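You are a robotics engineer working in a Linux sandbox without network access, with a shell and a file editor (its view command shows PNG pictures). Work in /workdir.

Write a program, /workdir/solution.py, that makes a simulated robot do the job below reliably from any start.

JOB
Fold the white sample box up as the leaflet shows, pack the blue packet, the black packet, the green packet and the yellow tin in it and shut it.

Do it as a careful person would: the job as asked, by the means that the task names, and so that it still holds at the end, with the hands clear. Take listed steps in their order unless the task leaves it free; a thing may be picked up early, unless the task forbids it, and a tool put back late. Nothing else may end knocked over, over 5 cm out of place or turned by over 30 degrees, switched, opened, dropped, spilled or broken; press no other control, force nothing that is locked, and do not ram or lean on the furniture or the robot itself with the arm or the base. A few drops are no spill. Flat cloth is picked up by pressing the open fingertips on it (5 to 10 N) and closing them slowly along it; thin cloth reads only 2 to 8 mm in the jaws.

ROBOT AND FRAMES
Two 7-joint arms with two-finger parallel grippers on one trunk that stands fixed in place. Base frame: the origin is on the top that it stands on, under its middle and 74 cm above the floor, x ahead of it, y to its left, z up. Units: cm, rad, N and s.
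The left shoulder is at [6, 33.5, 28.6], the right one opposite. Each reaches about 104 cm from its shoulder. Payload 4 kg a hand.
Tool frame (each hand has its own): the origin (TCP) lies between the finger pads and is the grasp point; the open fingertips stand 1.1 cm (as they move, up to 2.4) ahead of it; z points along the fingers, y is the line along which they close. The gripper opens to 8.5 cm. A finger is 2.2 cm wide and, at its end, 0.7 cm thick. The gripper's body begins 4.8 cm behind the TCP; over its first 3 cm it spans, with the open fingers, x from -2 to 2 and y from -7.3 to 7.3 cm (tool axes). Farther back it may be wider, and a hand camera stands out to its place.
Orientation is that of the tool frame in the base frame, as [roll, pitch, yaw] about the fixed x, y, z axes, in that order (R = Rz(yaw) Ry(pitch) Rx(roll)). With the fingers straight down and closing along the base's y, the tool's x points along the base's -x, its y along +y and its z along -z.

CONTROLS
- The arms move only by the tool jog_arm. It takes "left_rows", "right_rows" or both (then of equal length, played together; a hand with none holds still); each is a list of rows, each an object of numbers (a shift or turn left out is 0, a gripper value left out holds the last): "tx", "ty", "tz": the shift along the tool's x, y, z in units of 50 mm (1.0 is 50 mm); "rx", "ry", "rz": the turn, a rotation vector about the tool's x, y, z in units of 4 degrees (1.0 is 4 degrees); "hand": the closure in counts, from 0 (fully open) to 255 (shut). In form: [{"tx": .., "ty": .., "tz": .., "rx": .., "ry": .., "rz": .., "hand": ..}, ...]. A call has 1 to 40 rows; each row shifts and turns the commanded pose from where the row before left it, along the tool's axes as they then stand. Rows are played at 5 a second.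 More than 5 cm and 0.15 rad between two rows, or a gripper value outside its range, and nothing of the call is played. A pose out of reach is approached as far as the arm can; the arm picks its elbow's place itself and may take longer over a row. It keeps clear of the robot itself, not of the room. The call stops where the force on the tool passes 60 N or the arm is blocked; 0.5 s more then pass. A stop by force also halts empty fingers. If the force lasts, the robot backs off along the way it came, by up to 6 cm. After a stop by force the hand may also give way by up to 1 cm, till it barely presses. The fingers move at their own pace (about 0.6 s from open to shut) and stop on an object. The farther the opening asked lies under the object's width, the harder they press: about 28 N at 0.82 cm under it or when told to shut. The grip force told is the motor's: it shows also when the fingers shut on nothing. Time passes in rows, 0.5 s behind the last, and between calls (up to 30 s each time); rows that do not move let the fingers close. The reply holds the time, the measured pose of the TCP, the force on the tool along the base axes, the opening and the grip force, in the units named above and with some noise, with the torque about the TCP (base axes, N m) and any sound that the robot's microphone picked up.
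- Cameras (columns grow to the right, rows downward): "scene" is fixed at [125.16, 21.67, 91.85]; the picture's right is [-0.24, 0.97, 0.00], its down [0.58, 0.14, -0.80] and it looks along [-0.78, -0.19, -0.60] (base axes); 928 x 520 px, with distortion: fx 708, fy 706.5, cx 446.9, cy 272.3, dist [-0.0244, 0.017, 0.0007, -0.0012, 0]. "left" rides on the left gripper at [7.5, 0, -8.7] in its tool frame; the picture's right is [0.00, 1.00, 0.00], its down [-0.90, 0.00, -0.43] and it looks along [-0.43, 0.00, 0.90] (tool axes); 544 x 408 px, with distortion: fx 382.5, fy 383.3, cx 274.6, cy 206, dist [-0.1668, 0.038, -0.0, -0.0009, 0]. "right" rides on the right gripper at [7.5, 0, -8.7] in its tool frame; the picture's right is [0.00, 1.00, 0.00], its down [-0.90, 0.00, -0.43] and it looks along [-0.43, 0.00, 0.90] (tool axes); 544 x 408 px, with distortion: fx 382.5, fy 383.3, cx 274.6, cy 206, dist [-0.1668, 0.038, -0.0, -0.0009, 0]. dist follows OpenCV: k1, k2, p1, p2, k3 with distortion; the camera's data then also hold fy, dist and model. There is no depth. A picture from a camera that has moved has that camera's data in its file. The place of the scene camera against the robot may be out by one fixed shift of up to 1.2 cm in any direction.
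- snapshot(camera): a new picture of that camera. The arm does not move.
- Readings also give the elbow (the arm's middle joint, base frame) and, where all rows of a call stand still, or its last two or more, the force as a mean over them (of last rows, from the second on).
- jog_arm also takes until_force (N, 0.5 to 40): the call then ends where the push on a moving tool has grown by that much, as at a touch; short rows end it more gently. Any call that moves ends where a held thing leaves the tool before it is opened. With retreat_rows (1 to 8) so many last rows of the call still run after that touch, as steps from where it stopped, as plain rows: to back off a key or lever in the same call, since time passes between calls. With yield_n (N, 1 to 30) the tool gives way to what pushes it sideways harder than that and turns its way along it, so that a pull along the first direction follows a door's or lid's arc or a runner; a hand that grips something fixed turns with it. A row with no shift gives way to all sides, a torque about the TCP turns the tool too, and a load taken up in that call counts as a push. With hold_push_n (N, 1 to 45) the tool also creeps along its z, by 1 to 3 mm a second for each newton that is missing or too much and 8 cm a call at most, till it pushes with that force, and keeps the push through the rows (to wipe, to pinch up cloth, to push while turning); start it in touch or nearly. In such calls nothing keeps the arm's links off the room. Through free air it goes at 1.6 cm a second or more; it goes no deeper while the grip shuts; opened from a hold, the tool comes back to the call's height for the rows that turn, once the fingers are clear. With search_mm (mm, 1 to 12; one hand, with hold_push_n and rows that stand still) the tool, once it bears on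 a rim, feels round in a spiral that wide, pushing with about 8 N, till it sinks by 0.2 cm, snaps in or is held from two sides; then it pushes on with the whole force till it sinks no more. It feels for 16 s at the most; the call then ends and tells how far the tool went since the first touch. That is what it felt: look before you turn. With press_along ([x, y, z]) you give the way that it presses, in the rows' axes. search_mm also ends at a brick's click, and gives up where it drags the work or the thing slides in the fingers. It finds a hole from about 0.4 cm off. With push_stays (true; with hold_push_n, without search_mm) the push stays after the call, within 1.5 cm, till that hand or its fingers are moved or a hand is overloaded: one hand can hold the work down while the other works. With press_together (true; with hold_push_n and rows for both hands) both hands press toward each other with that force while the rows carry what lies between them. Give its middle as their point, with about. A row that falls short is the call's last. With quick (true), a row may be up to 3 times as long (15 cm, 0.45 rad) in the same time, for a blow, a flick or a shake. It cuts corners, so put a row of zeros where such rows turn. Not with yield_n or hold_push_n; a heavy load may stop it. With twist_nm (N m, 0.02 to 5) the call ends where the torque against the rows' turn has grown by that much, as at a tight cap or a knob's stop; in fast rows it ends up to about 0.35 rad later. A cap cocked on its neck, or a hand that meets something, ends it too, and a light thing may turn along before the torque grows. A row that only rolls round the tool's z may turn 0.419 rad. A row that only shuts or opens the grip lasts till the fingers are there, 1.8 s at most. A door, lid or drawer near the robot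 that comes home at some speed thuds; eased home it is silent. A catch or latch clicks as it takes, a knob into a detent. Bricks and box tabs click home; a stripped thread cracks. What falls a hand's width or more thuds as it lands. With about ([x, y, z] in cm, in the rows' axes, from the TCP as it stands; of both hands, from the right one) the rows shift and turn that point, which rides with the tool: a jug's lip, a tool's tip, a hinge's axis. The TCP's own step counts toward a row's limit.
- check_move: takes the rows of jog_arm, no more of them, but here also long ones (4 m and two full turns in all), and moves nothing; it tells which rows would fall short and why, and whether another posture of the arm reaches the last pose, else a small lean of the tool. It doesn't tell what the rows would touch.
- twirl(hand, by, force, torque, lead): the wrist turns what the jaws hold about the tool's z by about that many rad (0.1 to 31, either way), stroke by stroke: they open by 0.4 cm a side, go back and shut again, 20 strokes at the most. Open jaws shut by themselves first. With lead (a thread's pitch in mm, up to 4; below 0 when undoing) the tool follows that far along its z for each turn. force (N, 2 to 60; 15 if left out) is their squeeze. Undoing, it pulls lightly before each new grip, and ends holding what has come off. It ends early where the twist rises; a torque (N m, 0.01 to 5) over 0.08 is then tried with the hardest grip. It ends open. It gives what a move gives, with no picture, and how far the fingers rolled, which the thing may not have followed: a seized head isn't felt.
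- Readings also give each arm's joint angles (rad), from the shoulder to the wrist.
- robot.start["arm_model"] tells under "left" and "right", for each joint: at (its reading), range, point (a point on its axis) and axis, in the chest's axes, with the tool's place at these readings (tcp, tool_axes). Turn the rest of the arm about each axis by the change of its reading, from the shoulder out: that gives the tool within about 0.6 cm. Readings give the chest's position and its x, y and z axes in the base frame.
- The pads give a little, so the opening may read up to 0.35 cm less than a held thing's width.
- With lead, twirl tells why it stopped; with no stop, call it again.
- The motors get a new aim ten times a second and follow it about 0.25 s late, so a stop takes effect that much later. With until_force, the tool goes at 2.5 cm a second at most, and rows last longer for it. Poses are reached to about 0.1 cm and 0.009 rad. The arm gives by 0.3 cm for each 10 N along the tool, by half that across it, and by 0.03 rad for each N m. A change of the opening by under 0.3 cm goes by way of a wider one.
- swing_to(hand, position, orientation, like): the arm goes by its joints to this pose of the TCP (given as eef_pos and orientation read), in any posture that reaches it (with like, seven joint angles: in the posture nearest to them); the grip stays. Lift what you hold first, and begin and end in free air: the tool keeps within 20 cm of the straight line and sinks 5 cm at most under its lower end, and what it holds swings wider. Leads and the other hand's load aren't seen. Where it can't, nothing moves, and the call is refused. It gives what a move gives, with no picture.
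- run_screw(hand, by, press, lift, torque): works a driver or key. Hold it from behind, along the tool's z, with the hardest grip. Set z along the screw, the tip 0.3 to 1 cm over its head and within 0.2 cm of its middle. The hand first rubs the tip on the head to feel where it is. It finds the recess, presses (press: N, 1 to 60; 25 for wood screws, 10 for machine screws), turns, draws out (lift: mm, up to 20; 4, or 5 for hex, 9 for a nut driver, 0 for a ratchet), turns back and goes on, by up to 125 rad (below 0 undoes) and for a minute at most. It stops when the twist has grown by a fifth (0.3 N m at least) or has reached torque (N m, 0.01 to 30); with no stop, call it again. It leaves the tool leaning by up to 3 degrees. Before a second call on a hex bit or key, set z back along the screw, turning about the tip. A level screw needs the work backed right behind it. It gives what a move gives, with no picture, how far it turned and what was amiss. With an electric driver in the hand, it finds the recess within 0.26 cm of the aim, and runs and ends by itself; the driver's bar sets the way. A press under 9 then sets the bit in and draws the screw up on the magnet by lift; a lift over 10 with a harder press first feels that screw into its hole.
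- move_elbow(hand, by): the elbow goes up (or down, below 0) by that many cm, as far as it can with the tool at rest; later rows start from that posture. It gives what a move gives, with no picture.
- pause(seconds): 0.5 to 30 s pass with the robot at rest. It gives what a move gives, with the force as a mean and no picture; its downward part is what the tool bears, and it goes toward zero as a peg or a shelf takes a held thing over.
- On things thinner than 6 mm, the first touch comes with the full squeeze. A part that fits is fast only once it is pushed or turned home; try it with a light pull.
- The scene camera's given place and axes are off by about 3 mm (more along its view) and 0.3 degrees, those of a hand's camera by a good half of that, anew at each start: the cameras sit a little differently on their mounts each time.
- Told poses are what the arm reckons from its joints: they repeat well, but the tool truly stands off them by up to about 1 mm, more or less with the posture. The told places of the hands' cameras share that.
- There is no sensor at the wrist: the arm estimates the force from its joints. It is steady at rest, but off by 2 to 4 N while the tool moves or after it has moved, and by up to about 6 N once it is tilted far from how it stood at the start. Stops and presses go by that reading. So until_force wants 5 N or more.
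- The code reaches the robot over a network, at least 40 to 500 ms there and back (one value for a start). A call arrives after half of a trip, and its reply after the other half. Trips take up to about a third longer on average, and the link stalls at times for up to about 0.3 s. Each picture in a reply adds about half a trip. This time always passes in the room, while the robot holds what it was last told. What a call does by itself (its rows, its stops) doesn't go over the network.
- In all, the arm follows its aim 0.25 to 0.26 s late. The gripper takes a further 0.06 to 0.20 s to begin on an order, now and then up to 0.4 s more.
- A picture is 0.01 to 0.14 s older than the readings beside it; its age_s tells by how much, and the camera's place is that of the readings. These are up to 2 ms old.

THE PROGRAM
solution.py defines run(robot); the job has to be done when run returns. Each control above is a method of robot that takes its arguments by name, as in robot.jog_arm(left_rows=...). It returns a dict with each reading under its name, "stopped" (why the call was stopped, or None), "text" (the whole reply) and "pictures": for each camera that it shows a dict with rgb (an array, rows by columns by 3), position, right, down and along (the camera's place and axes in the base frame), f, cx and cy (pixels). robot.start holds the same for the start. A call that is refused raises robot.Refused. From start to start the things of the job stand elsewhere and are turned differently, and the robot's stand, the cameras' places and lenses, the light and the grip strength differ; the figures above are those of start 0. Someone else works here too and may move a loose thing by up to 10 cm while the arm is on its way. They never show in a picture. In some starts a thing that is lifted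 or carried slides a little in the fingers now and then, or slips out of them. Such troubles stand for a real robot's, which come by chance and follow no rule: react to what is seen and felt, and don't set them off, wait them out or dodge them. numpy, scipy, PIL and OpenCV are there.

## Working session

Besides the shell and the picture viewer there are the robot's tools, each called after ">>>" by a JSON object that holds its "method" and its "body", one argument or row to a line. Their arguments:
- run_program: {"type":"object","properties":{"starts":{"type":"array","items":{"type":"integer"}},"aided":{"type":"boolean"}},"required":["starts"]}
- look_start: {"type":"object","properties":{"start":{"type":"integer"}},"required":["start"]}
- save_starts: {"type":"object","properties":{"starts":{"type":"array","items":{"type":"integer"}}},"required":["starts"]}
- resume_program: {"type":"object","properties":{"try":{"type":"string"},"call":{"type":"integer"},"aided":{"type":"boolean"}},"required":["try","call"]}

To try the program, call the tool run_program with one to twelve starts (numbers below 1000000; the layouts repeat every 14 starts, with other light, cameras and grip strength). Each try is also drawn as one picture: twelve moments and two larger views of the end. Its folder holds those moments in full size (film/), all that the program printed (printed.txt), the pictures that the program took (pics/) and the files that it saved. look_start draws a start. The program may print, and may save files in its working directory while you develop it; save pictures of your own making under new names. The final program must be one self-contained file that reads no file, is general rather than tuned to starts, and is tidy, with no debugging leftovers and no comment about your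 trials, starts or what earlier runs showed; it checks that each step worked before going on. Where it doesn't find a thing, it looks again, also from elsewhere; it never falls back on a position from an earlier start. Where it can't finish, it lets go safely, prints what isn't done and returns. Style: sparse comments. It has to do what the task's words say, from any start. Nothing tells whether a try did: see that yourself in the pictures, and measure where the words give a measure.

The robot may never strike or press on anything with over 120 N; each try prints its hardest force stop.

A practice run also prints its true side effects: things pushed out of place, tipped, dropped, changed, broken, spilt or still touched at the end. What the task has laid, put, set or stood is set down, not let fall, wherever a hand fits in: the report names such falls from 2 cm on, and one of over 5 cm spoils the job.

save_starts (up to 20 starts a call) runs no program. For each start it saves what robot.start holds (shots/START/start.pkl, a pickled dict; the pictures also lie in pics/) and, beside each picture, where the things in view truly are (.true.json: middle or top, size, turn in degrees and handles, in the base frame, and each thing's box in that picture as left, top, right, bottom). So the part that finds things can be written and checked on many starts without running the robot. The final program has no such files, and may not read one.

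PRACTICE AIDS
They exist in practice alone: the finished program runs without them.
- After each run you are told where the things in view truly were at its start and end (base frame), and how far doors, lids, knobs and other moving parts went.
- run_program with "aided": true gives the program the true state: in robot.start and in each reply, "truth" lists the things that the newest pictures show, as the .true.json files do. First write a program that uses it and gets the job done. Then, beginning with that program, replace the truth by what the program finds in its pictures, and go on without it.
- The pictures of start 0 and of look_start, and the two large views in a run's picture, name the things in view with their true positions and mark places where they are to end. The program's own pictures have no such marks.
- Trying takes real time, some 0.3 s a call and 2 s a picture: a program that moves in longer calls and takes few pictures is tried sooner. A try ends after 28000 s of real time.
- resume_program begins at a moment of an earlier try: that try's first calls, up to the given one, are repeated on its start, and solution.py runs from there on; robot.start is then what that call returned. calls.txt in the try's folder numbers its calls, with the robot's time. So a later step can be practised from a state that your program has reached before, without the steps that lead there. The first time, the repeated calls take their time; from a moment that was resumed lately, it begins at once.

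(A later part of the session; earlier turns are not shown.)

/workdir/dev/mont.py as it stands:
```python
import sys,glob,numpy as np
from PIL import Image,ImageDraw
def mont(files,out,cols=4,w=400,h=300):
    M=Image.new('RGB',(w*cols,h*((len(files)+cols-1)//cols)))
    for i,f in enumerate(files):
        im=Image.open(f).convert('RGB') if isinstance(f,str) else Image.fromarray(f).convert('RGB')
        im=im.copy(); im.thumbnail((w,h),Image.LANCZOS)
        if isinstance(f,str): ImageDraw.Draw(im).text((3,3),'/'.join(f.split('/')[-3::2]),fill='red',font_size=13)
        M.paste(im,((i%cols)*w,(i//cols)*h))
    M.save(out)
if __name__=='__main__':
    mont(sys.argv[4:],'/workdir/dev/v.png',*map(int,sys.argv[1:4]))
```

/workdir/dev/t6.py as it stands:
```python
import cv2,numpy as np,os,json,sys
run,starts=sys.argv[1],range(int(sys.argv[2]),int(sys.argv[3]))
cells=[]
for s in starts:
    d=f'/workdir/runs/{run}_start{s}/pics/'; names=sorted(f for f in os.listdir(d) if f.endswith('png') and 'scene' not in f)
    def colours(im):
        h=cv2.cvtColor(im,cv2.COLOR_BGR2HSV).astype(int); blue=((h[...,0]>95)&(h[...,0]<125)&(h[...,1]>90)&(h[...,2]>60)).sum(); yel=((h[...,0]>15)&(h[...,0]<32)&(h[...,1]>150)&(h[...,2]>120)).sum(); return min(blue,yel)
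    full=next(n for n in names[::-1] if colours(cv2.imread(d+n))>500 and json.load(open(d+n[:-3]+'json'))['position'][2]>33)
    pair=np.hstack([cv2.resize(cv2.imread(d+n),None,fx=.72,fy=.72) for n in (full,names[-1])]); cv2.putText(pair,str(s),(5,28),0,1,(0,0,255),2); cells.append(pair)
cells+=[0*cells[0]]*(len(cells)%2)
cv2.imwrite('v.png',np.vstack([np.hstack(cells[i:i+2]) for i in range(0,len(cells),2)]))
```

```bash
cd /workdir/src; wc -l *.py; cat g_job.py
```

```text
   173 a_base.py
   283 b_rig.py
    94 c_model.py
   387 d_vision.py
   124 dbg.py
   469 e_steps.py
   225 f_plan.py
   546 g_job.py
  2301 total


# ---------------------------------------------------------------- the job

SURVEY = ((30, 22, -150), (42, 14, -90), (27, 15, -10), (56, 36, 0), (36, 46, 80), (46, 10, 30))
MOST_SETBACKS, MOST_REPAIRS = 8, 4
HOLDING = 28
RESTS = ((40, 40), (32, 22), (30, 56), (55, 45), (14, 63))
Load = namedtuple('Load', 'name grasp gap source level')


class Act:
    """Plays a step's stretches at the box's place."""

    def __init__(self, rig, choice, place, angles):
        self.rig, self.worker, self.other, self.angles = rig, choice.hand, choice.helper, angles
        self.place, self.held_at = place, place

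    def work(self, poses, step=1.):
        self.rig.go(self.worker, placed(self.place, poses), step)

    def help(self, poses, step=1., **options):
        self.rig.go(OTHER[self.worker], placed(self.held_at, poses), step, **options)

    def hold(self, share=1.):
        self.rig.press(OTHER[self.worker], placed(self.held_at, self.other['press'])[1], share * HOLDING)

    def settle_on(self, pose, out):
        """Corrects the box's place by where the pressing fingers really meet its edge."""
        for _ in range(4):
            miss = (to_local(self.place, self.rig.pose(self.worker)[0]) - pose[0]) @ out
            if abs(miss) < .08:
                break
            self.place = self.place + to_base((0, 0, self.place[2]), miss * out)
            need(displaced(self.place, self.held_at) < 1.6, 'the blank gives way')
            self.work([pose], .4)

    def bears(self, pose, direction):
        """Share of the intended push that meets resistance."""
        direction = to_base((0, 0, self.place[2]), direction)
        intended = self.rig.give(self.worker) @ placed(self.place, [pose])[0][3]
        return self.rig.lag(self.worker) @ direction / (intended @ direction)


class Job:
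    def __init__(self, robot):
        self.rig, self.groups = Rig(robot), all_steps()
        self.place, self.angles, self.things, self.packed = None, {}, {}, {}
        self.whites, self.glare, self.views, self.surveyed, self.repairs = {}, Counter(), [], False, 0
        self.planner = self.rechecked = self.last = self.load = self.handled = None

    @property
    def box(self):
        return self.place, self.angles

    @property
    def height(self):
        return max(box_points(self.angles)[:, 2].max() + 4, 9)

    # ---- looking

    def shoot(self, camera):
        view = View(camera, self.rig.picture(camera), {h: self.rig.body(h) for h in HANDS}, self.rig.room)
        if camera in self.whites:
            view.balance(*self.whites[camera])
        return view

    def tour(self, height):
        views = []
        for k in range(len(SURVEY)):
            goals = {}
            for hand, (x, y, azimuth) in zip(HANDS, (SURVEY[k], SURVEY[k - 2])):
                camera_side = np.r_[polar(azimuth * SIDE[hand]), 0]
                goals[hand] = np.array([x, y * SIDE[hand], height]), facing(-Z, camera_side), OPEN
            self.rig.travel(goals, height)
            views += [self.shoot(camera) for camera in HANDS + ('scene',) * (k in (1, 4))]
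        return views

    def survey(self):
        views = []
        for height in (40, 36, 44):
            views += self.tour(height)
            for camera in HANDS + ('scene',):
                own = [v for v in views if v.camera == camera]
                self.whites[camera] = guess_white(own)
                self.glare[camera] = np.mean([v.burnt.all(-1).mean() for v in own])
            for view in views:
                view.balance(*self.whites[view.camera])
            self.place = find_box(views, {})
            roomy = Room(views, self.place, {}).roomy
            found = {name: find_thing(views, name, self.box, roomy) for name in THINGS}
            self.things = {name: place for name, (place, quality) in found.items() if quality > .3}
            seen = box_match(views, *self.box) > .75
            if seen and len(self.things) == len(THINGS):
                break
        need(seen, 'the flat box was not found')
        need(len(self.things) == len(THINGS), 'not found: ' + ', '.join(set(THINGS) - set(self.things)))
        self.rig.room = Room(views, self.place, self.things)
        self.planner = Planner(self.rig.room)
        self.look_at_box((0, 6), count=2)
        self.map_room(views + self.views)
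        self.surveyed = True

    def map_room(self, views):
        """Looks straight down past the nearest tall things, to learn how much of the space before them is free."""
        wanted = (norm(GROUND[..., :2] - self.place[:2]) < 36) & (from_columns(GROUND) > 5) & (GROUND[..., 0] > 2)
        for left in range(3, -1, -1):
            room = self.rig.room = self.planner.room = Room(views, self.place, self.things)
            tall = GROUND[wanted & room.solid[..., 11]]
            if not left or not len(tall):
                break
            spot = tall[(norm(tall[:, :2] - self.place[:2]) - tall[:, 0] / 2).argmin()]
            wanted &= norm(GROUND - spot) > 12
            try:
                views.append(self.look_at_spot(spot, height=52, tilts=(21, 14)))
            except Trouble as trouble:
                print('Setback:', trouble)

    def bring(self, goals, poses=(), sight=None, height=0):
        """Moves hands to their goals; an idle one waits clear of the coming poses and of a line of sight."""
        if len(goals) == 1:
            (hand, goal), = goals.items()
            idle = OTHER[hand]
            busy = np.array([balls(hand, *pose[:2], OPEN)[0] for pose in (goal, *poses)])

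            def clearance(pose):
                own = balls(idle, *pose[:2], OPEN)[0]
                seen = 99 if sight is None else (norm(own[:, None] - sight) - RADII[:, None]).min() - 3
                return min(apart(own, busy).min(), seen, 8) - norm(pose[0] - now[0]) / 100
            now = self.rig.pose(idle)
            rests = [(np.array([x, y * SIDE[idle], 38.]), facing(-Z, np.array([x - 6, (y - 33.5) * SIDE[idle], 0])))
                     for x, y in RESTS]
            rest = max(rests + [now] * int(now[0][2] > 28), key=clearance)
            goals = goals if rest is now else {**goals, idle: rest}
        self.rig.travel(goals, max(height, self.height))

    def look(self, focus, around, earlier=(), height=40, tilts=(18, 4, -10), toward=None):
        """A picture from above, from another side than the earlier ones."""
        def liking(hand, pose):
            p, R = self.rig.pose(hand)
            alike = max((view.axes[0] @ pose[1][:, 1] for view in earlier), default=0)
            effort = norm(pose[0] - p) / 40 + abs(posture(hand, *pose[:2])[6] - self.rig.joints(hand)[6]) / 2
            return (toward(pose[1][:, 0]) if toward else 0) - effort - 2.5 * max(alike, -.3) - 30 * self.glare[hand]
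        hand, pose = self.planner.viewpoint(focus, height, tilts, liking)
        self.bring({hand: pose}, sight=np.concatenate([around + (pose[0] - around) * u for u in (.1, .35, .6, .85)]))
        return self.shoot(hand)

    def look_at_spot(self, spot, earlier=(), **manner):
        return self.look(spot, spot + 10 * np.array([X, Y, -X, -Y]), earlier, **manner)

    def look_at_box(self, focus=(0, 0), loose=(), shapes=(), count=1, **manner):
        """Measures the box's place and the hinges named in loose, and tells its shape from the other ones given."""
        def fit(place):
            fits = [fit_box(views, place, angles) for angles in (self.angles, *shapes)]
            best = max(fits, key=lambda fit: fit[2] + 4 * (fit is fits[0]))
            place, angles, _ = fit_box(views, *best[:2], loose, .4) if loose else best
            return box_match(views, place, angles), place, angles

        views = []
        for _ in range(count + 2):
            views.append(self.look(to_base(self.place, (*focus, 0)), to_base(self.place, box_points(self.angles, 8)),
                                   views, toward=lambda side: abs(side[:2] @ polar(self.place[2])), **manner))
            if len(views) < count:
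                continue
            best = fit(self.place)
            if best[0] < .85:
                near = norm(GROUND[..., :2] - self.place[:2]) < 16
                moved = fit(find_box(views, best[2], near, self.place[2] + np.arange(-60, 61, 5)))
                best = moved if moved[0] > best[0] + .05 else best
            if best[0] >= .85:
                break
        need(best[0] > .75, 'the box does not look as it should')
        self.place, self.angles, self.views = *best[1:], views
        for name, at in self.things.items():
            if in_view(views, name, at) and fit_thing(views, name, at, self.box)[1] < .3:
                self.find(name)

    def find(self, name):
        """Looks for a thing near its last place, then all over the table."""
        last, views = self.things[name] * [1, 1, 0], []
        for attempt in range(4):
            views += [self.look_at_spot(last, views)] if attempt < 2 else self.tour(40)
            place, quality = find_thing(views, name, self.box, self.rig.room.roomy & (
                norm(GROUND - last) < (22 if attempt < 2 else 200)))
            if quality > (.5, .3, .45, .45)[attempt]:
                self.things[name] = place
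                return
        raise Trouble(f'the {name} is not to be found')

    def recover(self, name):
        """Finds a thing after a mishap, which may have left a packet lying on its side."""
        self.find(name)
        view, flat = self.look_at_spot(self.things[name] * [1, 1, 0]), name.removesuffix(TIPPED)
        place = self.things.pop(name)
        fits = {shape: fit_thing([view], shape, place, self.box) for shape in SIZES if shape.startswith(flat)}
        self.handled = max(fits, key=lambda shape: fits[shape][1] - .15 * (shape != flat))
        self.things[self.handled] = fits[self.handled][0] if fits[self.handled][1] > .5 else place

    def box_stayed(self, hand):
        """A hovering hand's picture can only raise a doubt, which a look from above then settles."""
        near, before = [self.shoot(hand)], self.place
        share = box_match(near, *self.box)
        other = fit_box(near, *self.box, step=1.5)[0]
        if share > .6 and (displaced(before, other) < 1.4 or box_match(near, other, self.angles) < share + .08):
            return True
        if self.rechecked is not None and displaced(before, self.rechecked) < .7:
            return True
        self.look_at_box((0, 6))
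        self.rechecked = before
        return False

    # ---- moving things

    def packed_places(self):
        return {name: np.r_[to_base(self.place, at * [1, 1, 0])[:2], at[2] + self.place[2]]
                for name, at in self.packed.items()}

    def others(self, name):
        return {other: at for other, at in {**self.things, **self.packed_places()}.items() if other != name}

    def obstacles(self, name):
        box = to_base(self.place, box_points(self.angles, 1))
        walls = [box[box[:, 2] * u > .9] * [1, 1, u] for u in (1, .8, .6, .4, .2)]
        rims = [edge_points(np.array_split(solid(other, at), 2)[1], .7) * [1, 1, u]
                for other, at in self.others(name).items() for u in (1, .5)]
        return cKDTree(np.concatenate(walls + rims))

    def carry(self, name, hand, grasp, target, level=0.):
        """Picks a thing up and sets it down at target. False if it was not where it had been seen."""
        rig, source, self.handled = self.rig, self.things[name], name

        def at(place, z, gap=None):
            return placed(place, [(grasp.p + z * Z, grasp.R, gap)])[0]
        self.planner.failed_moves.append((hand, grasp, source))
        self.bring({hand: at(source, 7, grasp.opening)}, [at(source, 0), at((source + target) / 2, 7), at(target, 0)])
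        seen, quality = fit_thing([self.shoot(hand)], name, source, self.box)
        seen[2] = source[2] + wrap(2 * (seen[2] - source[2])) / 2
        if quality < .3 or norm(seen[:2] - source[:2]) > 1.5 or abs(seen[2] - source[2]) > 15:
            self.find(name)
            return False
        on_card = CARD * on_grid([to_base(self.place, mid) for mid, _ in panels(self.angles).values()])
        lying = from_grid(on_card, seen[None])[0]
        rig.go(hand, [at(seen, 7)], 2)
        rig.lower(hand, at(seen, lying))
        held = rig.grip(hand, grasp.width - 1)
        need(held > grasp.width - .7, f'the {name} is not between the fingers')
        rig.carrying, self.things[name] = hand, seen
        self.load = Load(name, grasp, held, seen, lying)
        self.set_down(target, level)
        self.planner.failed_moves.pop()
        return True

    def still_held(self):
        hand = self.rig.carrying
        if self.rig.gap(hand) > self.load.gap - .4 and self.rig.reading[hand + '_gripper_force'] > 8:
            return True
        self.things[self.load.name] = np.r_[self.rig.pose(hand)[0][:2], self.load.source[2]]
        self.rig.carrying = None
        return False

    def set_down(self, place, level):
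        rig, hand, (name, grasp, *_) = self.rig, self.rig.carrying, self.load
        pose = placed(place, [(grasp.p + level * Z, grasp.R, None)])[0]
        rig.travel({hand: raised(pose, 7)}, 12.5)
        need(self.still_held(), f'the {name} slipped out')
        for _ in range(2):
            if rig.pose(hand)[0][2] > pose[0][2] + .8:
                rig.play({hand: [pose]}, .5, until_force=8)
        need(self.still_held(), f'the {name} slipped out')
        need(rig.pose(hand)[0][2] < pose[0][2] + 1.2, f'the {name} does not go down')
        rig.grip(hand, max(grasp.width, self.load.gap) + .8)
        rig.carrying, self.things[name] = None, place
        rig.rise(hand, self.height + 1)

    def drag(self, name, hand, touch, target):
        """Draws a thing over the table, with the fingertips on its top."""
        rig, source, self.handled = self.rig, self.things[name], name
        start, end = (placed(at, [(touch.p, touch.R, touch.opening)])[0] for at in (source, target))
        self.planner.failed_moves.append((hand, touch, source))
        self.bring({hand: raised(start, 7)}, [start, end])
        rig.lower(hand, raised(start, .5))
        rig.press(hand, start, 12)
        rig.play({hand: [(rig.aim[hand][0] + target - source, end[1])]}, .5, until_force=20)
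        rig.rise(hand, self.height + 1)
        self.things[name] = target
        self.find(name)

    def clearings(self, name):
        """Places that a thing can be dragged to and then grasped at, and their merits."""
        room, source = self.rig.room, self.things[name]
        targets = source + [(*length * polar(a), 0) for a in range(0, 360, 20) for length in (4, 7, 10)]
        outline = spread(base_outline(name), np.linspace(source, targets, 7).reshape(-1, 3))
        box = to_base(self.place, box_points(self.angles, 1))
        card, walls = (cKDTree(part[:, :2]).query(outline[..., :2])[0] for part in (box, box[box[:, 2] > 2.5]))
        others = [from_thing(*other, outline) for other in self.others(name).items()]
        free = np.min([room.free(outline), from_columns(outline), from_grid(room.inland, outline) - 1, card, *others],
                      (0, 2)).reshape(7, -1)
        merits = (self.planner.graspable(name, targets, self.obstacles(name)) + free[-1].clip(max=4) / 2
                  - norm(targets - source) / 8)
        good = (free.min(0) > min(free[0, 0] - .1, .8)) & (walls.min(1).reshape(7, -1)[2:].min(0) > .6)
        return targets[good], merits[good]

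    def spots(self, name, zones=()):
        """Free places for a thing on the table, and their merits. zones: points to keep off, most urgent first."""
        room, radius = self.rig.room, norm(footprint(name)).max()
        zones = [to_base(self.place, box_points(self.angles, 2)), *zones]
        points = GROUND[::2, ::2].reshape(-1, 3)
        points = points[(from_grid(room.inland, points) > 3.5) & (room.free(points) > radius + 2)
                        & (from_columns(points) > radius + 3)]
        spare = np.min([from_thing(*other, points) - radius for other in self.others(name).items()], 0).clip(max=5)
        away = np.array([cKDTree(zone[:, :2]).query(points[:, :2])[0] - radius for zone in zones])
        line = np.linspace(self.things[name] * [1, 1, 0], points, 12)[2:-2] + 14 * Z
        barred = np.minimum(room.free(line), from_columns(line)).min(0) < 4
        merits = (4 * np.cumprod(away > 1.5, 0).mean(0) + 3 * (away.min(0) > 1.5) + np.clip(away.min(0), 0, 9) / 4
                  + spare / 3 + np.minimum(from_grid(room.inland, points), 7) / 3
                  + np.minimum(room.free(points), from_columns(points)).clip(max=10) / 4
                  - np.maximum(12 - points[:, 0], 0) / 3 - norm(points[:, :2] - self.things[name][:2]) / 40
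                  - 5 * barred)
        good = (spare > 1) & (away[:2].min(0) > 1.2)
        yaws = np.arange(0, 360, 30)
        return (points[good, None] + yaws[:, None] * Z).reshape(-1, 3), merits[good].repeat(len(yaws))

    def park(self, name, spots, merits):
        """Moves a thing to one of the spots or, where it lies badly for a grasp, into the open first."""
        for action, holds, targets, worst in ((self.carry, grasps, (spots, merits), 4),
                                              (self.drag, touches, self.clearings(name), np.inf),
                                              (self.carry, grasps, (spots, merits), np.inf)):
            move = self.planner.transfer(holds(name), self.things[name], *targets, self.obstacles(name), worst)
            if move:
                action(name, *move)
                return
        raise Trouble(f'no hand can move the {name}')

    def slots(self, name):
        """Places for a thing in the box, and their merits."""
        slot = SLOTS[name.removesuffix(TIPPED)]
        local = np.array([(*slot, yaw) for yaw in (90, 270)] + list(itertools.product(
            np.arange(-6, 6.1, .5), np.arange(-4.5, 5.6, .25), range(0, 360, 90))))
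        outline = base_outline(name)
        inside = (abs(spread(outline, local)[..., :2] - (0, .55)) < (7.8, 6.45)).all((1, 2))
        places = np.c_[to_base(self.place, local * [1, 1, 0])[:, :2], local[:, 2] + self.place[2]]
        spare = np.min([from_thing(*other, spread(outline, places)).min(1) for other in self.others(name).items()], 0)
        merits = (4 * np.minimum(spare, .5) - 1.5 * norm(local[:, :2] - slot)
                  - 3 * (local[:, 2] % 180 == 0) * ('tin' not in name))
        return places[inside & (spare > .1)], merits[inside & (spare > .1)]

    def pack(self, name):
        name = name if name in self.things else name + TIPPED
        (slots, merits), obstacles = self.slots(name), self.obstacles(name)
        plain = self.planner.placeable(name, slots, obstacles)
        if not plain.any():
            return self.stowed(name) or self.make_room(name)
        best = merits > merits[plain].max() - 1  # a poorer place would take the room of the things to come
        move = self.planner.transfer(grasps(name), self.things[name], slots[best], merits[best], obstacles, 2.6)
        if not move:  # it goes first to where a hand that reaches into the box can take it
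            spots, merits = self.spots(name)
            merits = merits + 2 * self.planner.graspable(name, spots, obstacles, slots[best])
            return self.stowed(name) or self.park(name, spots, merits)
        if not self.carry(name, *move, CARD):
            return False
        self.look_at_box()
        need(self.stowed(name), f'the {name} does not lie well in the box')
        return True

    def make_room(self, name):
        """The packed thing that lies farthest from its slot is packed anew."""
        need(self.packed and self.repairs < MOST_REPAIRS, f'there is no room for the {name}')
        stray = max(self.packed, key=lambda other: norm(self.packed[other][:2] - SLOTS[other.removesuffix(TIPPED)]))
        self.things[stray] = self.packed_places()[stray]
        del self.packed[stray]
        self.groups.insert(0, [Pack(stray.removesuffix(TIPPED))])
        self.repairs += 1

    def stowed(self, name, slack=0.):
        """Counts a thing as packed if it is seen in the box, clear of where the lid's flap and wings come down."""
        place, quality = fit_thing(self.views, name, self.things[name], self.box, .2, [0])
        corners = to_local(self.place, solid(name, place))[:, :2]
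        if in_view(self.views, name, place) and quality < .3 or (abs(corners - (0, .9)) - slack > (8, 7.1)).any():
            return False
        del self.things[name]
        self.packed[name] = np.r_[to_local(self.place, place * [1, 1, 0])[:2], place[2] - self.place[2]]
        return True

    def review(self):
        """What has come undone while packing goes back on the list. An ear that stands out blocks the back wall."""
        ears = [Ear(s, 1, True) for s in SIGNS if ear_angle(self.views, *self.box, ('ear', s, 1)) < 76]
        undone = []
        for name, place in reversed(self.packed_places().items()):
            del self.packed[name]
            self.things[name] = place
            if ears or not self.stowed(name, 1.4):
                undone.insert(0, [Pack(name.removesuffix(TIPPED))])
        self.groups = [ears] * bool(ears) + undone + self.groups
        self.repairs += bool(ears or undone)

    def in_the_way(self, points, places):
        hits = touching(self.things, points, places)
        return [name for name, hit in zip(self.things, hits.any(0)) if hit]

    def relocate(self):
        """Slides the box some way toward a better place, or first puts aside what lies in its path."""
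        path, held, options = self.planner.relocation(self.groups, *self.box, self.things)
        points = box_points(self.angles, 2)
        blocked = touching(self.things, points, path).any(1)
        free = np.argmax(blocked[1:]) if blocked[1:].any() else len(path) - 1
        runs = np.minimum(np.cumprod(held, 0).sum(0) - 1, min(free, 10) if is_flat(self.angles) else free)
        if free < min(3, len(path) - 1):
            name = self.in_the_way(points, path[free + 1][None])[0]
            return self.park(name, *self.spots(name, spread(points, path[free + 1:])))
        best = np.argmax([run - 2 * way.drawback - 9 * (run < 1) - self.planner.doubts[hand, way.foot]
                          for run, (way, hand) in zip(runs, options)])
        (way, hand), path = options[best], path[:runs[best] + 1]
        self.slide(hand, way, path)

    def slide(self, hand, way, path):
        rig = self.rig
        self.bring({hand: placed(self.place, [way.hover])[0]}, [placed(at, way['take'])[0] for at in path[::2]])
        if not self.box_stayed(hand):
            return
        rig.go(hand, placed(self.place, [way.hover]), 2)
        rig.lower(hand, placed(self.place, way['take'])[0])
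        rig.go(hand, placed(self.place, way['hold'] * 3), .5)
        path = np.r_[[self.place], ndimage.uniform_filter1d(path, 3, 0)[1:-1], path[-1:]]
        try:
            rig.go(hand, [placed(at, way['hold'])[0] for at in path], 1, .06)
        finally:
            p, R = rig.pose(hand)
            self.place = min(path, key=lambda at: norm(to_base(at, way['hold'][0][0]) - p)
                             + 10 * norm(turn_between(to_base(at, p, way['hold'][0][1])[1], R)))
        rig.go(hand, placed(self.place, way['take'] * 3 + [way.hover]), 2)
        self.look_at_box((0, 6))

    # ---- folding

    def fold(self, choice):
        step, ways = choice.step, {OTHER[choice.hand]: choice.helper, choice.hand: choice.work}
        ways = {hand: way for hand, way in ways.items() if way}
        zone = np.concatenate([step.sweep(self.angles)] + [way.low() for way in ways.values()])
        for name in self.in_the_way(zone, self.place[None]):
            return self.park(name, *self.spots(name, [to_base(self.place, zone)]))
        self.bring({hand: placed(self.place, [way.hover])[0] for hand, way in ways.items()},
                   placed(self.place, choice.work.keys))
        if not self.box_stayed(choice.hand):
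            return False
        self.planner.doubts[choice] += 1
        self.last = step
        for hand, way in ways.items():
            self.rig.go(hand, placed(self.place, [way.hover]), 2)
            self.rig.lower(hand, placed(self.place, way.poses[:1])[0])
        step.perform(Act(self.rig, choice, *self.box), choice.work)
        self.rig.disentangle(self.height, list(reversed(ways)))
        before, self.angles = self.angles, {**self.angles, **step.goal}
        self.look_at_box(step.focus, [step.name], [{**before, **shape} for shape in [{}] + step.halfway],
                         step.looks, **step.manner)
        need(step.reached(self.angles), f'the fold stands at only {self.angles[step.name]} degrees')
        return True

    def unload(self):
        """A load goes back to where it lay, else to a free spot."""
        rig, hand, (name, grasp, _, place, level) = self.rig, self.rig.carrying, self.load
        spots, merits = self.spots(name)
        merits = merits + self.planner.can_hold(hand, grasp, grasp.width + .8, spots, self.obstacles(name))
        for _ in range(4):
            with suppress(Trouble):
                return self.still_held() and self.set_down(place, level)
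            merits[norm(spots[:, :2] - place[:2]) < 10] = -np.inf
            if not rig.carrying or not np.isfinite(merits).any():
                break
            place, level = spots[merits.argmax()], 0
        rig.carrying = None

    def let_go(self):
        rig = self.rig
        rig.wait(.5)
        if rig.carrying:
            self.unload()
        for hand in HANDS:
            rig.aim[hand] = rig.pose(hand)
            if rig.pose(hand)[0][2] < 25:
                rig.play({hand: [(*rig.aim[hand], min(rig.gap(hand) + 1.2, OPEN))] * 3})
        rig.disentangle(self.height + 3)

    def advance(self):
        self.handled = None
        if isinstance(self.groups[0][0], (Pack, Back)) and self.repairs < MOST_REPAIRS:
            self.review()
        choice = self.planner.choose(self.groups[0], *self.box)
        if not choice:
            return self.relocate()
        if self.pack(choice.step.name) if isinstance(choice.step, Pack) else self.fold(choice):
            self.tick_off(choice.step)
            return True

    def tick_off(self, step):
        self.angles = {**self.angles, **step.goal}
        self.groups[0].remove(step)
        self.groups = [group for group in self.groups if group]

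    def take_stock(self):
        """After a setback: how does the thing last handled lie, and how far has the last fold come?"""
        step = self.last
        if step not in self.groups[0]:
            self.look_at_box((0, 4), count=2)
        else:
            shapes = [{**self.angles, **shape} for shape in ({name: 0 for name in step.goal}, step.goal, *step.halfway)]
            self.look_at_box(step.focus, [step.name], shapes, 2, **step.manner)
        if self.handled in self.things:
            self.recover(self.handled)
        if step in self.groups[0]:
            if step.shows and step.reached(self.angles):
                self.tick_off(step)
                return True
            self.last = self.groups[0][self.groups[0].index(step)] = step.remedy(self.angles)

    def withdraw(self):
        self.let_go()
        self.rig.travel({hand: ready(hand) for hand in HANDS}, self.height)

    def run(self):
        setbacks, idle, upset = 0, 0, False
        while self.groups:
            need(idle < 20, 'the work makes no headway')
            try:
                if upset:
                    self.withdraw()
                if not self.surveyed:
                    self.survey()
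                done = upset and self.take_stock() or self.advance()
                setbacks, idle, upset = (0, 0, False) if done else (setbacks, idle + 1, False)
            except MISHAPS as trouble:
                print('Setback:', trouble)
                setbacks, upset = setbacks + 1, True
                need(setbacks < MOST_SETBACKS, trouble)


def run(robot):
    job = Job(robot)
    try:
        job.run()
        print('The box is folded, packed and shut.')
    except Trouble as trouble:
        print(f'Stopped, as {trouble}. Not done:', ', '.join(str(step.name) for group in job.groups for step in group))
    try:
        job.withdraw()
    except MISHAPS as trouble:
        print('The hands could not draw back all the way:', trouble)
```

```bash
cd /workdir/src; cat f_plan.py; cat ../runs/088_start262/printed.txt; ls ../runs/088_start262 ../runs/088_start262/pics | head -80; cat ../dev/off.py
```

```text
# ---------------------------------------------------------------- choosing hands and places

ENOUGH, AMPLE = .7, 2.5
FIRM_REACH = 82  # farther out, an arm gives too much to hold the box
Choice = namedtuple('Choice', 'step work hand helper')


def spread(points, places):
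    c, s = cos(places[:, 2:]), sin(places[:, 2:])
    x, y, z = np.asarray(points, float).T
    return np.stack([places[:, :1] + c * x - s * y, places[:, 1:2] + s * x + c * y, z + 0 * c], -1)


def touching(things, points, places):
    """Per place of the box, which of the things lie at these points."""
    world = spread(points[points[:, 2] < 2.5], places)
    return np.array([from_thing(name, at, world).min(1, initial=9) < 1.2 for name, at in things.items()],
                    bool).reshape(len(things), len(places)).T


def is_flat(angles):
    return max(angles.get(('side', s), 0) for s in SIGNS) <= 60


def grips(angles):
    """Ways to take hold of the box: by a standing wall or, while it is flat, by pressing on it."""
    found = []
    walls = [(name, s) for name, s in itertools.product([('side', -1), ('side', 1), 'front'], SIGNS)
             if angles.get(name, 0) > 60]
    for name, flip in walls:
        _, out, distance, _ = PANELS[name]
        along, lean = np.cross(out, Z), 90 - min(angles[name], 90)
        thick, inset = (1, .33) if name == 'front' else (CARD, 0)
        for slant in (0, 25, -25):
            R = spin(out * cos(lean) - Z * sin(lean), np.radians(slant)) @ facing(down(-out, lean), flip * along)
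            pose = tip(out * (distance - inset + 2.6 * sin(lean)) + 2.7 * Z, R, thick, grip=3.5)
            found.append(Way(abs(slant) / 50, take=[pose], hold=[(*pose[:2], thick - .8)]))
    if is_flat(angles):
        for spot, lean, turn in itertools.product(((0, 3), (0, -5), (0, 11)), (0, 20), range(0, 360, 90)):
            back = np.r_[polar(turn), 0]
            touch = tip((*spot, CARD + 1.1 * sin(lean)), facing(down(-back, lean), back), 6)
            found.append(Way(lean / 40 + abs(spot[1] - 3) / 16, take=[raised(touch, .8)], hold=[(*touch[:3], -14 * Z)]))
    return found


class Planner:
    def __init__(self, room):
        self.room, self.doubts, self.failed_moves = room, Counter(), []

    def reach(self, hand, poses, places, roll_limit=3.3):
        """An arm's leeway in poses that are given in a frame at each of the places, and its balls."""
        centres, q = (np.stack(part, 1) for part in zip(*(balls(hand, *to_base(places, *pose[:2]), pose[2])
                                                          for pose in poses)))
        roll = abs(np.unwrap(q[..., 6], axis=1))
        before_pole = (1.72 + SIDE[hand] * q[..., 0]) * 25
        margins = joint_margin(q), self.room.clearance(centres), (roll_limit - roll) * 6, before_pole
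        return np.min(margins, (0, 2)), centres

    def footing(self, feet, places):
        feet = np.array(feet, float)
        return (from_grid(self.room.inland, spread(feet, places)) - feet[:, 2]).min(1) + ENOUGH

    def box_leeway(self, points, places):
        parts = (spread(points, some) for some in np.array_split(places, len(places) // 2000 + 1))
        return np.concatenate([np.minimum(self.room.free(world).min(1),
                                          from_columns(world[:, points[:, 2] > 1]).min(1, initial=9))
                               for world in parts])

    def rate(self, step, places, angles):
        """A mark for the best way to do a step at each place (below 0: none), and that way."""
        marks, choices = np.full(len(places), -9.), [None] * len(places)
        limit = np.minimum(self.footing([*step.feet, (*box_middle(angles)[:2], 3)], places), AMPLE)
        for work, hand in itertools.product(step.works, HANDS):
            live = np.flatnonzero((limit >= ENOUGH) & (marks < limit - .2))
            margin, centres = self.reach(hand, work.keys, places[live])
            margin = np.minimum(margin, limit[live])
            for helper in work.helpers:
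                choice = Choice(step, work, hand, helper)
                drawback = .3 * (work.drawback + (helper.drawback if helper else 0)) + .4 * self.doubts[choice]
                some = np.flatnonzero((margin >= ENOUGH) & (margin - drawback > marks[live] + .1))
                both = margin[some]
                if helper:
                    both = self.with_helper(choice, places[live[some]], centres[some], both)
                mark = np.where(both >= ENOUGH, np.maximum(both - drawback, 0), -9)
                for i, value in zip(live[some], mark):
                    if value > marks[i]:
                        marks[i], choices[i] = value, choice
        live = np.flatnonzero(marks >= 0)
        free = self.box_leeway(step.sweep(angles), places[live])
        marks[live] = np.where(free >= ENOUGH, np.minimum(marks[live], free), -9)
        return marks, choices

    def with_helper(self, choice, places, worker, margin):
        own, helper = self.reach(OTHER[choice.hand], choice.helper.keys, places)
        stretch = norm(to_base(places, (*choice.helper.foot, 0))[:, :2] - SHOULDER[OTHER[choice.hand]][:2])
        margin = np.minimum.reduce([margin, own, self.footing([(*choice.helper.foot, 2)], places),
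                                    (FIRM_REACH - stretch) / 3])
        for some in np.array_split(np.flatnonzero(margin >= ENOUGH), len(margin) // 500 + 1):
            a, b = worker[some, :, None], helper[some, None]
            between = np.minimum(apart(a, b, ARM), apart(a, b, HAND, ARM)).min((1, 2))
            margin[some] = np.minimum(margin[some], between - 1)
        return margin

    def choose(self, steps, place, angles):
        rated = [self.rate(step, place[None], angles) for step in steps]
        marks, choices = max(rated, key=lambda r: r[0][0])
        return choices[0] if marks[0] >= 0 else None

    def ways_about(self, place, angles, things):
        """The places that the box can be slid to, each with its cost, its forerunner and the grips that reach it."""
        ways = grips(angles)
        turns = 1 if is_flat(angles) else 36
        axes = [np.arange(low + (at - low) % 2, high, 2) for at, low, high in zip(place, (-10, -70), (80, 70))]
        cells = np.stack(np.meshgrid(*axes, place[2] + 10 * np.arange(turns), indexing='ij'), -1)
        places, here = cells.reshape(-1, 3), norm(cells - place).argmin()
        footing = self.footing([(*box_middle(angles)[:2], 4), (0, 0, 3)], places)
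        keep = np.flatnonzero(footing >= min(footing[here], ENOUGH))
        points = box_points(angles, 3.5)
        free = self.box_leeway(points, places[keep])
        passable = free >= min(free[keep == here][0] - .05, 1.2)
        keep, free = keep[passable], free[passable]
        options = list(itertools.product(ways, HANDS))
        held = np.array([self.reach(hand, way['take'], places[keep], 3)[0] >= ENOUGH for way, hand in options]).T
        usable = held.any(1) | (keep == here)
        keep, free, held = keep[usable], free[usable], held[usable]
        toll = (1 + 3 * ramp(free, 3, .5) + .5 * touching(things, points, places[keep]).sum(1)
                + ramp(from_columns(spread(points, places[keep])).min(1), 0, -2))
        number = np.full(len(places), -1)
        number[keep] = np.arange(len(keep))
        number = np.pad(number.reshape(cells.shape[:3]), ((1, 1), (1, 1), (0, 0)), constant_values=-1)
        edges = []
        for move in itertools.product((-1, 0, 1), (-1, 0, 1), (0, 1) if turns > 1 else (0,)):
            other = np.roll(number, move, (0, 1, 2))
            a, b = number[(number >= 0) & (other >= 0)], other[(number >= 0) & (other >= 0)]
            shared = (held[a] & held[b]).any(1)
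            edges.append(np.c_[a, b, norm(np.multiply(move, (1, 1, 1.3))) * (toll[a] + toll[b])][shared])
        a, b, length = np.concatenate(edges).T
        graph = sparse.csr_matrix((length, (a.astype(int), b.astype(int))), (len(keep),) * 2)
        cost, before = dijkstra(graph, False, np.flatnonzero(keep == here)[0], True)
        return places[keep], cost, before, held, options

    def worth(self, groups, places, angles, things, floor):
        """How much of the remaining work can be done at each place."""
        value, live = np.zeros(len(places)), np.arange(len(places))
        for rank, group in enumerate(groups):
            marks = np.array([self.rate(step, places[live], angles)[0] for step in group])
            for step, good in zip(group, marks >= floor):
                zone = np.r_[step.works[0].low()[::3], box_points(angles, 3.5)]
                value[live[good]] -= touching(things, zone, places[live[good]]).sum(1) * 5 / len(group)
            value[live] += np.where(marks >= floor, 10 + 6 * marks, 0).sum(0)
            if rank == 0:
                value[(marks < floor).all(0)] = -np.inf
            live = live[(marks >= floor).all(0)]
            angles = {**angles, **{k: a for step in group for k, a in step.goal.items()}}
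        return value

    def relocation(self, groups, place, angles, things):
        """The first slide toward a place where the work can go on: hand, grip and the places on the way."""
        places, cost, before, held, options = self.ways_about(place, angles, things)
        near = np.argsort(cost)[1:np.isfinite(cost).sum()]
        for floor in (1.2, 0):
            value = (self.worth(groups, places[near], angles, things, floor) - cost[near] / 2
                     - np.maximum(22 - places[near, 0], 0))
            if np.isfinite(value).any():
                break
        need(np.isfinite(value).any(), 'there is no place where the arms can do the next fold')
        path = [near[value.argmax()]]
        while before[path[0]] >= 0:
            path.insert(0, before[path[0]])
        turns = np.unwrap(places[path, 2], period=360)
        return np.c_[places[path, :2], turns], held[path], options

    def viewpoint(self, focus, height, tilts, liking):
        """A hand and a pose for a picture of a point; liking(hand, pose) decides among those within reach."""
        options = []
        for hand, azimuth, (rank, tilt) in itertools.product(HANDS, range(0, 360, 20), enumerate(tilts)):
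            out = np.r_[polar(azimuth), 0]
            R = facing(down(out, tilt), out)
            pose = focus + height * (Z + out * np.tan(np.radians(21 - tilt))) - R @ (7.5, 0, -8.7), R, OPEN
            margin = self.reach(hand, [pose], np.zeros((1, 3)), 2.9)[0][0]
            sight = np.linspace(focus + 3 * Z, pose[0], 12)
            if margin > 1.5:
                clear = min(from_columns(sight).min(), self.room.free(sight).min(), 8)
                options.append((liking(hand, pose) - rank + clear / 2 + min(margin, 5) / 3, hand, pose))
        need(options, 'no hand can get a look')
        return max(options, key=lambda option: option[0])[1:]

    def can_hold(self, hand, grasp, gap, places, obstacles):
        pose = grasp.p, grasp.R, gap
        margin, centres = self.reach(hand, [raised(pose, 7), pose], places, 3.1)
        near = (obstacles.query(centres[:, 1, HAND])[0] - RADII[HAND]).min(1)
        margin = np.minimum(np.minimum(margin, near + 1), AMPLE)
        between = obstacles.query(np.linspace(centres[:, 1, 0], centres[:, 1, 1], 9)[1:-1], distance_upper_bound=1)[0]
        return np.where((margin >= ENOUGH) & (between.min(0) > .9), margin, -np.inf)

    def placeable(self, name, places, obstacles):
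        return np.any([self.can_hold(hand, grasp, grasp.width + .8, places, obstacles) > 0
                       for grasp, hand in itertools.product(plain_grasps(name), HANDS)], 0)

    def graspable(self, name, places, obstacles, onward=None):
        """The best leeway of a plain grasp at each place, among those that also reach one of the onward places."""
        best = np.full(len(places), -np.inf)
        for grasp, hand in itertools.product(plain_grasps(name), HANDS):
            if onward is None or self.can_hold(hand, grasp, grasp.width + .8, onward, obstacles).max() > 0:
                best = np.maximum(best, self.can_hold(hand, grasp, grasp.opening, places, obstacles))
        return best

    def transfer(self, holds, source, targets, merits, obstacles, worst):
        """The best hand, hold and target for moving a thing, or None. What failed at this place counts against them."""
        best, found = -np.inf, None
        failed = [(hand, grasp) for hand, grasp, at in self.failed_moves if norm(at[:2] - source[:2]) < 2]
        for grasp, hand in itertools.product(holds, HANDS):
            drawback = grasp.drawback + sum(1.5 + (g is grasp) for h, g in failed if h == hand)
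            if drawback > worst or AMPLE + merits.max(initial=-np.inf) - drawback <= best:
                continue
            take = self.can_hold(hand, grasp, grasp.opening, source[None], obstacles)[0]
            live = np.flatnonzero(take + merits - drawback > best)
            if len(live):
                put = self.can_hold(hand, grasp, grasp.width + .8, targets[live], obstacles)
                value = np.minimum(take, put) + merits[live] - drawback
                if value.max() > best:
                    best, found = value.max(), (hand, grasp, targets[live[value.argmax()]])
        return found
Setback: no hand can move the black packet
Setback: no hand can move the black packet
Setback: no hand can move the black packet
Setback: no hand can move the black packet
Setback: no hand can move the black packet
Setback: no hand can move the black packet
Setback: no hand can move the black packet
Setback: no hand can move the black packet
Stopped, as no hand can move the black packet. Not done: black packet, green packet, yellow tin, back, lid
../runs/088_start262:
calls.txt
film
film.png
pics
printed.txt
solution.py

../runs/088_start262/pics:
000_left.json
000_left.png
000_right.json
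000_right.png
000_scene.json
000_scene.png
003_left.json
003_left.png
004_right.json
004_right.png
006_left.json
006_left.png
007_right.json
007_right.png
008_scene.json
008_scene.png
011_left.json
011_left.png
012_right.json
012_right.png
014_left.json
014_left.png
015_right.json
015_right.png
018_left.json
018_left.png
019_right.json
019_right.png
020_scene.json
020_scene.png
022_left.json
022_left.png
023_right.json
023_right.png
027_left.json
027_left.png
033_left.json
033_left.png
036_left.json
036_left.png
046_left.json
046_left.png
050_right.json
050_right.png
063_right.json
063_right.png
076_left.json
076_left.png
085_left.json
085_left.png
089_right.json
089_right.png
110_left.json
110_left.png
114_left.json
114_left.png
134_left.json
134_left.png
137_left.json
137_left.png
153_left.json
153_left.png
155_left.json
155_left.png
170_left.json
170_left.png
173_left.json
173_left.png
180_left.json
180_left.png
182_right.json
for f in 'a_base b_rig c_model d_vision e_steps f_plan'.split(): exec(open(f'/workdir/src/{f}.py').read())
import pickle,time,sys
from mont import mont
np.set_printoptions(precision=2,suppress=True,linewidth=170)
def load(l):
    d,place,found=pickle.load(open(f'/workdir/dev/rooms/room{l}.pkl','rb')); room=Room.__new__(Room); room.__dict__.update(d); return room,place,found
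def draw(room,boxes=(),things={},label='',k=4,dots=()):
    H=(room.solid*(room.LEVELS+2)).max(-1)
    im=np.where(room.top[...,None],[200,170,140],[60,120,40]).astype(np.uint8)
    im[H>0]=cv2.applyColorMap((H*8).astype(np.uint8),cv2.COLORMAP_JET)[...,::-1][H>0]; im[from_columns(GROUND)<0]=0
    im=cv2.resize(im,None,fx=k,fy=k,interpolation=0)
    px=lambda p:np.round((p[...,:2]-GRID_ORIGIN+.5)[...,::-1]*k).astype(np.int32)
    for n,p in things.items(): cv2.fillConvexPoly(im,cv2.convexHull(px(solid(n,p))),{'bl':(0,0,0) if 'ack ' in n else (0,0,255),'gr':(0,200,0),'ye':(255,255,0)}[n[:2]])
    cols=[(255,255,255),(255,0,255),(255,0,0),(0,255,255),(255,128,0),(0,0,128),(128,0,0),(0,80,0)]
    for i,(place,ang) in enumerate(boxes):
        for mid,_ in panels(ang).values(): cv2.polylines(im,[px(to_base(place,mid))],True,cols[i%8],1)
    for d in dots: cv2.circle(im,tuple(int(c) for c in px(np.array(d))),3,(255,0,0),-1)
    im=np.ascontiguousarray(im[::-1,::-1][20*k:,20*k:-20*k]); cv2.putText(im,str(label),(5,25),0,.9,(255,255,0),2); return im
def state(run,n):
    d=pickle.load(open('/workdir/runs/%s/state%03d.pkl'%(run,n),'rb')); room=Room.__new__(Room); room.__dict__.update(d['room']); d['room']=room; return d
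def look(run,n,room=None):
    raws,place,angles,loose,truth,whites=pickle.load(open('/workdir/runs/%s/look%03d.pkl'%(run,n),'rb'))
    vs=[]
    for raw in raws:
        v=View(*raw,room); v.balance(*whites[v.camera]); p=raw[1]
        K=lambda fx,fy:np.array([[fx,0,p['cx']],[0,fy,p['cy']],[0,0,1]])
        v.rgb=cv2.undistort(np.asarray(p['rgb']),K(p['f'],p.get('fy',p['f'])),np.array(p.get('dist',[0]*5),float),None,K(v.f,v.f)); vs.append(v)
    return vs,place,angles,truth
def wire(v,place,angles,im=None,col=(255,0,0)):
    im=v.rgb.copy() if im is None else im
    for mid,_ in panels(angles).values(): cv2.polylines(im,[np.round(v.project(to_base(place,mid))).astype(np.int32)],True,col,1)
    return im
def show(ims,name='v.png'):
    h=max(i.shape[0] for i in ims); cv2.imwrite('/workdir/dev/'+name,np.hstack([np.pad(i,((0,h-i.shape[0]),(0,0),(0,0))) for i in ims])[...,::-1])
import json
def picview(run,name,whites,room=None,gap=OPEN):
    p=json.load(open('/workdir/runs/%s/pics/%s.json'%(run,name))); p['rgb']=cv2.imread('/workdir/runs/%s/pics/%s.png'%(run,name))[...,::-1].copy(); h=name.split('_')[1]
    r,dn,al=(np.array(p[k]) for k in('right','down','along')); x=-.903*dn-.43*al; z=-.43*dn+.903*al; R=np.stack([x,r,z],1); t=np.array(p['position'])-R@(7.5,0,-8.7)
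    v=View(h,p,{h:balls(h,t,R,gap)[0]},room); v.balance(*whites[h]); K=lambda fx,fy:np.array([[fx,0,p['cx']],[0,fy,p['cy']],[0,0,1]])
    v.rgb=cv2.undistort(p['rgb'],K(p['f'],p['fy']),np.array(p['dist'],float),None,K(v.f,v.f)); return v
```

```bash
cd /workdir/dev; sed -i 's/range(int(sys.argv\[2\]),int(sys.argv\[3\]))/[int(a) for a in sys.argv[2:]]/' t6.py; python3 t6.py 088 256 257 258 259 260 261 263 264 270; ls ../runs | tail -70 | tr '\n' ' '
```

```text
074_start192 074_start194 074_start195 075_start195 076_start195 077_start195 078_start183 078_start187 078_start190 078_start193 078_start196 078_start197 078_start200 078_start201 078_start204 078_start206 078_start207 078_start208 079_start183 079_start187 079_start190 079_start196 079_start200 079_start201 079_start206 079_start208 079_start210 079_start214 080_start196 081_start196 082_start224 082_start225 082_start226 082_start228 082_start232 082_start234 083_start225 084_start225 085_start236 085_start237 085_start238 085_start239 085_start240 085_start241 085_start242 085_start243 085_start244 085_start245 086_start236 086_start243 087_start246 087_start247 087_start248 087_start249 087_start250 087_start251 087_start252 087_start253 087_start254 087_start255 088_start256 088_start257 088_start258 088_start259 088_start260 088_start261 088_start262 088_start263 088_start264 088_start270 
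```

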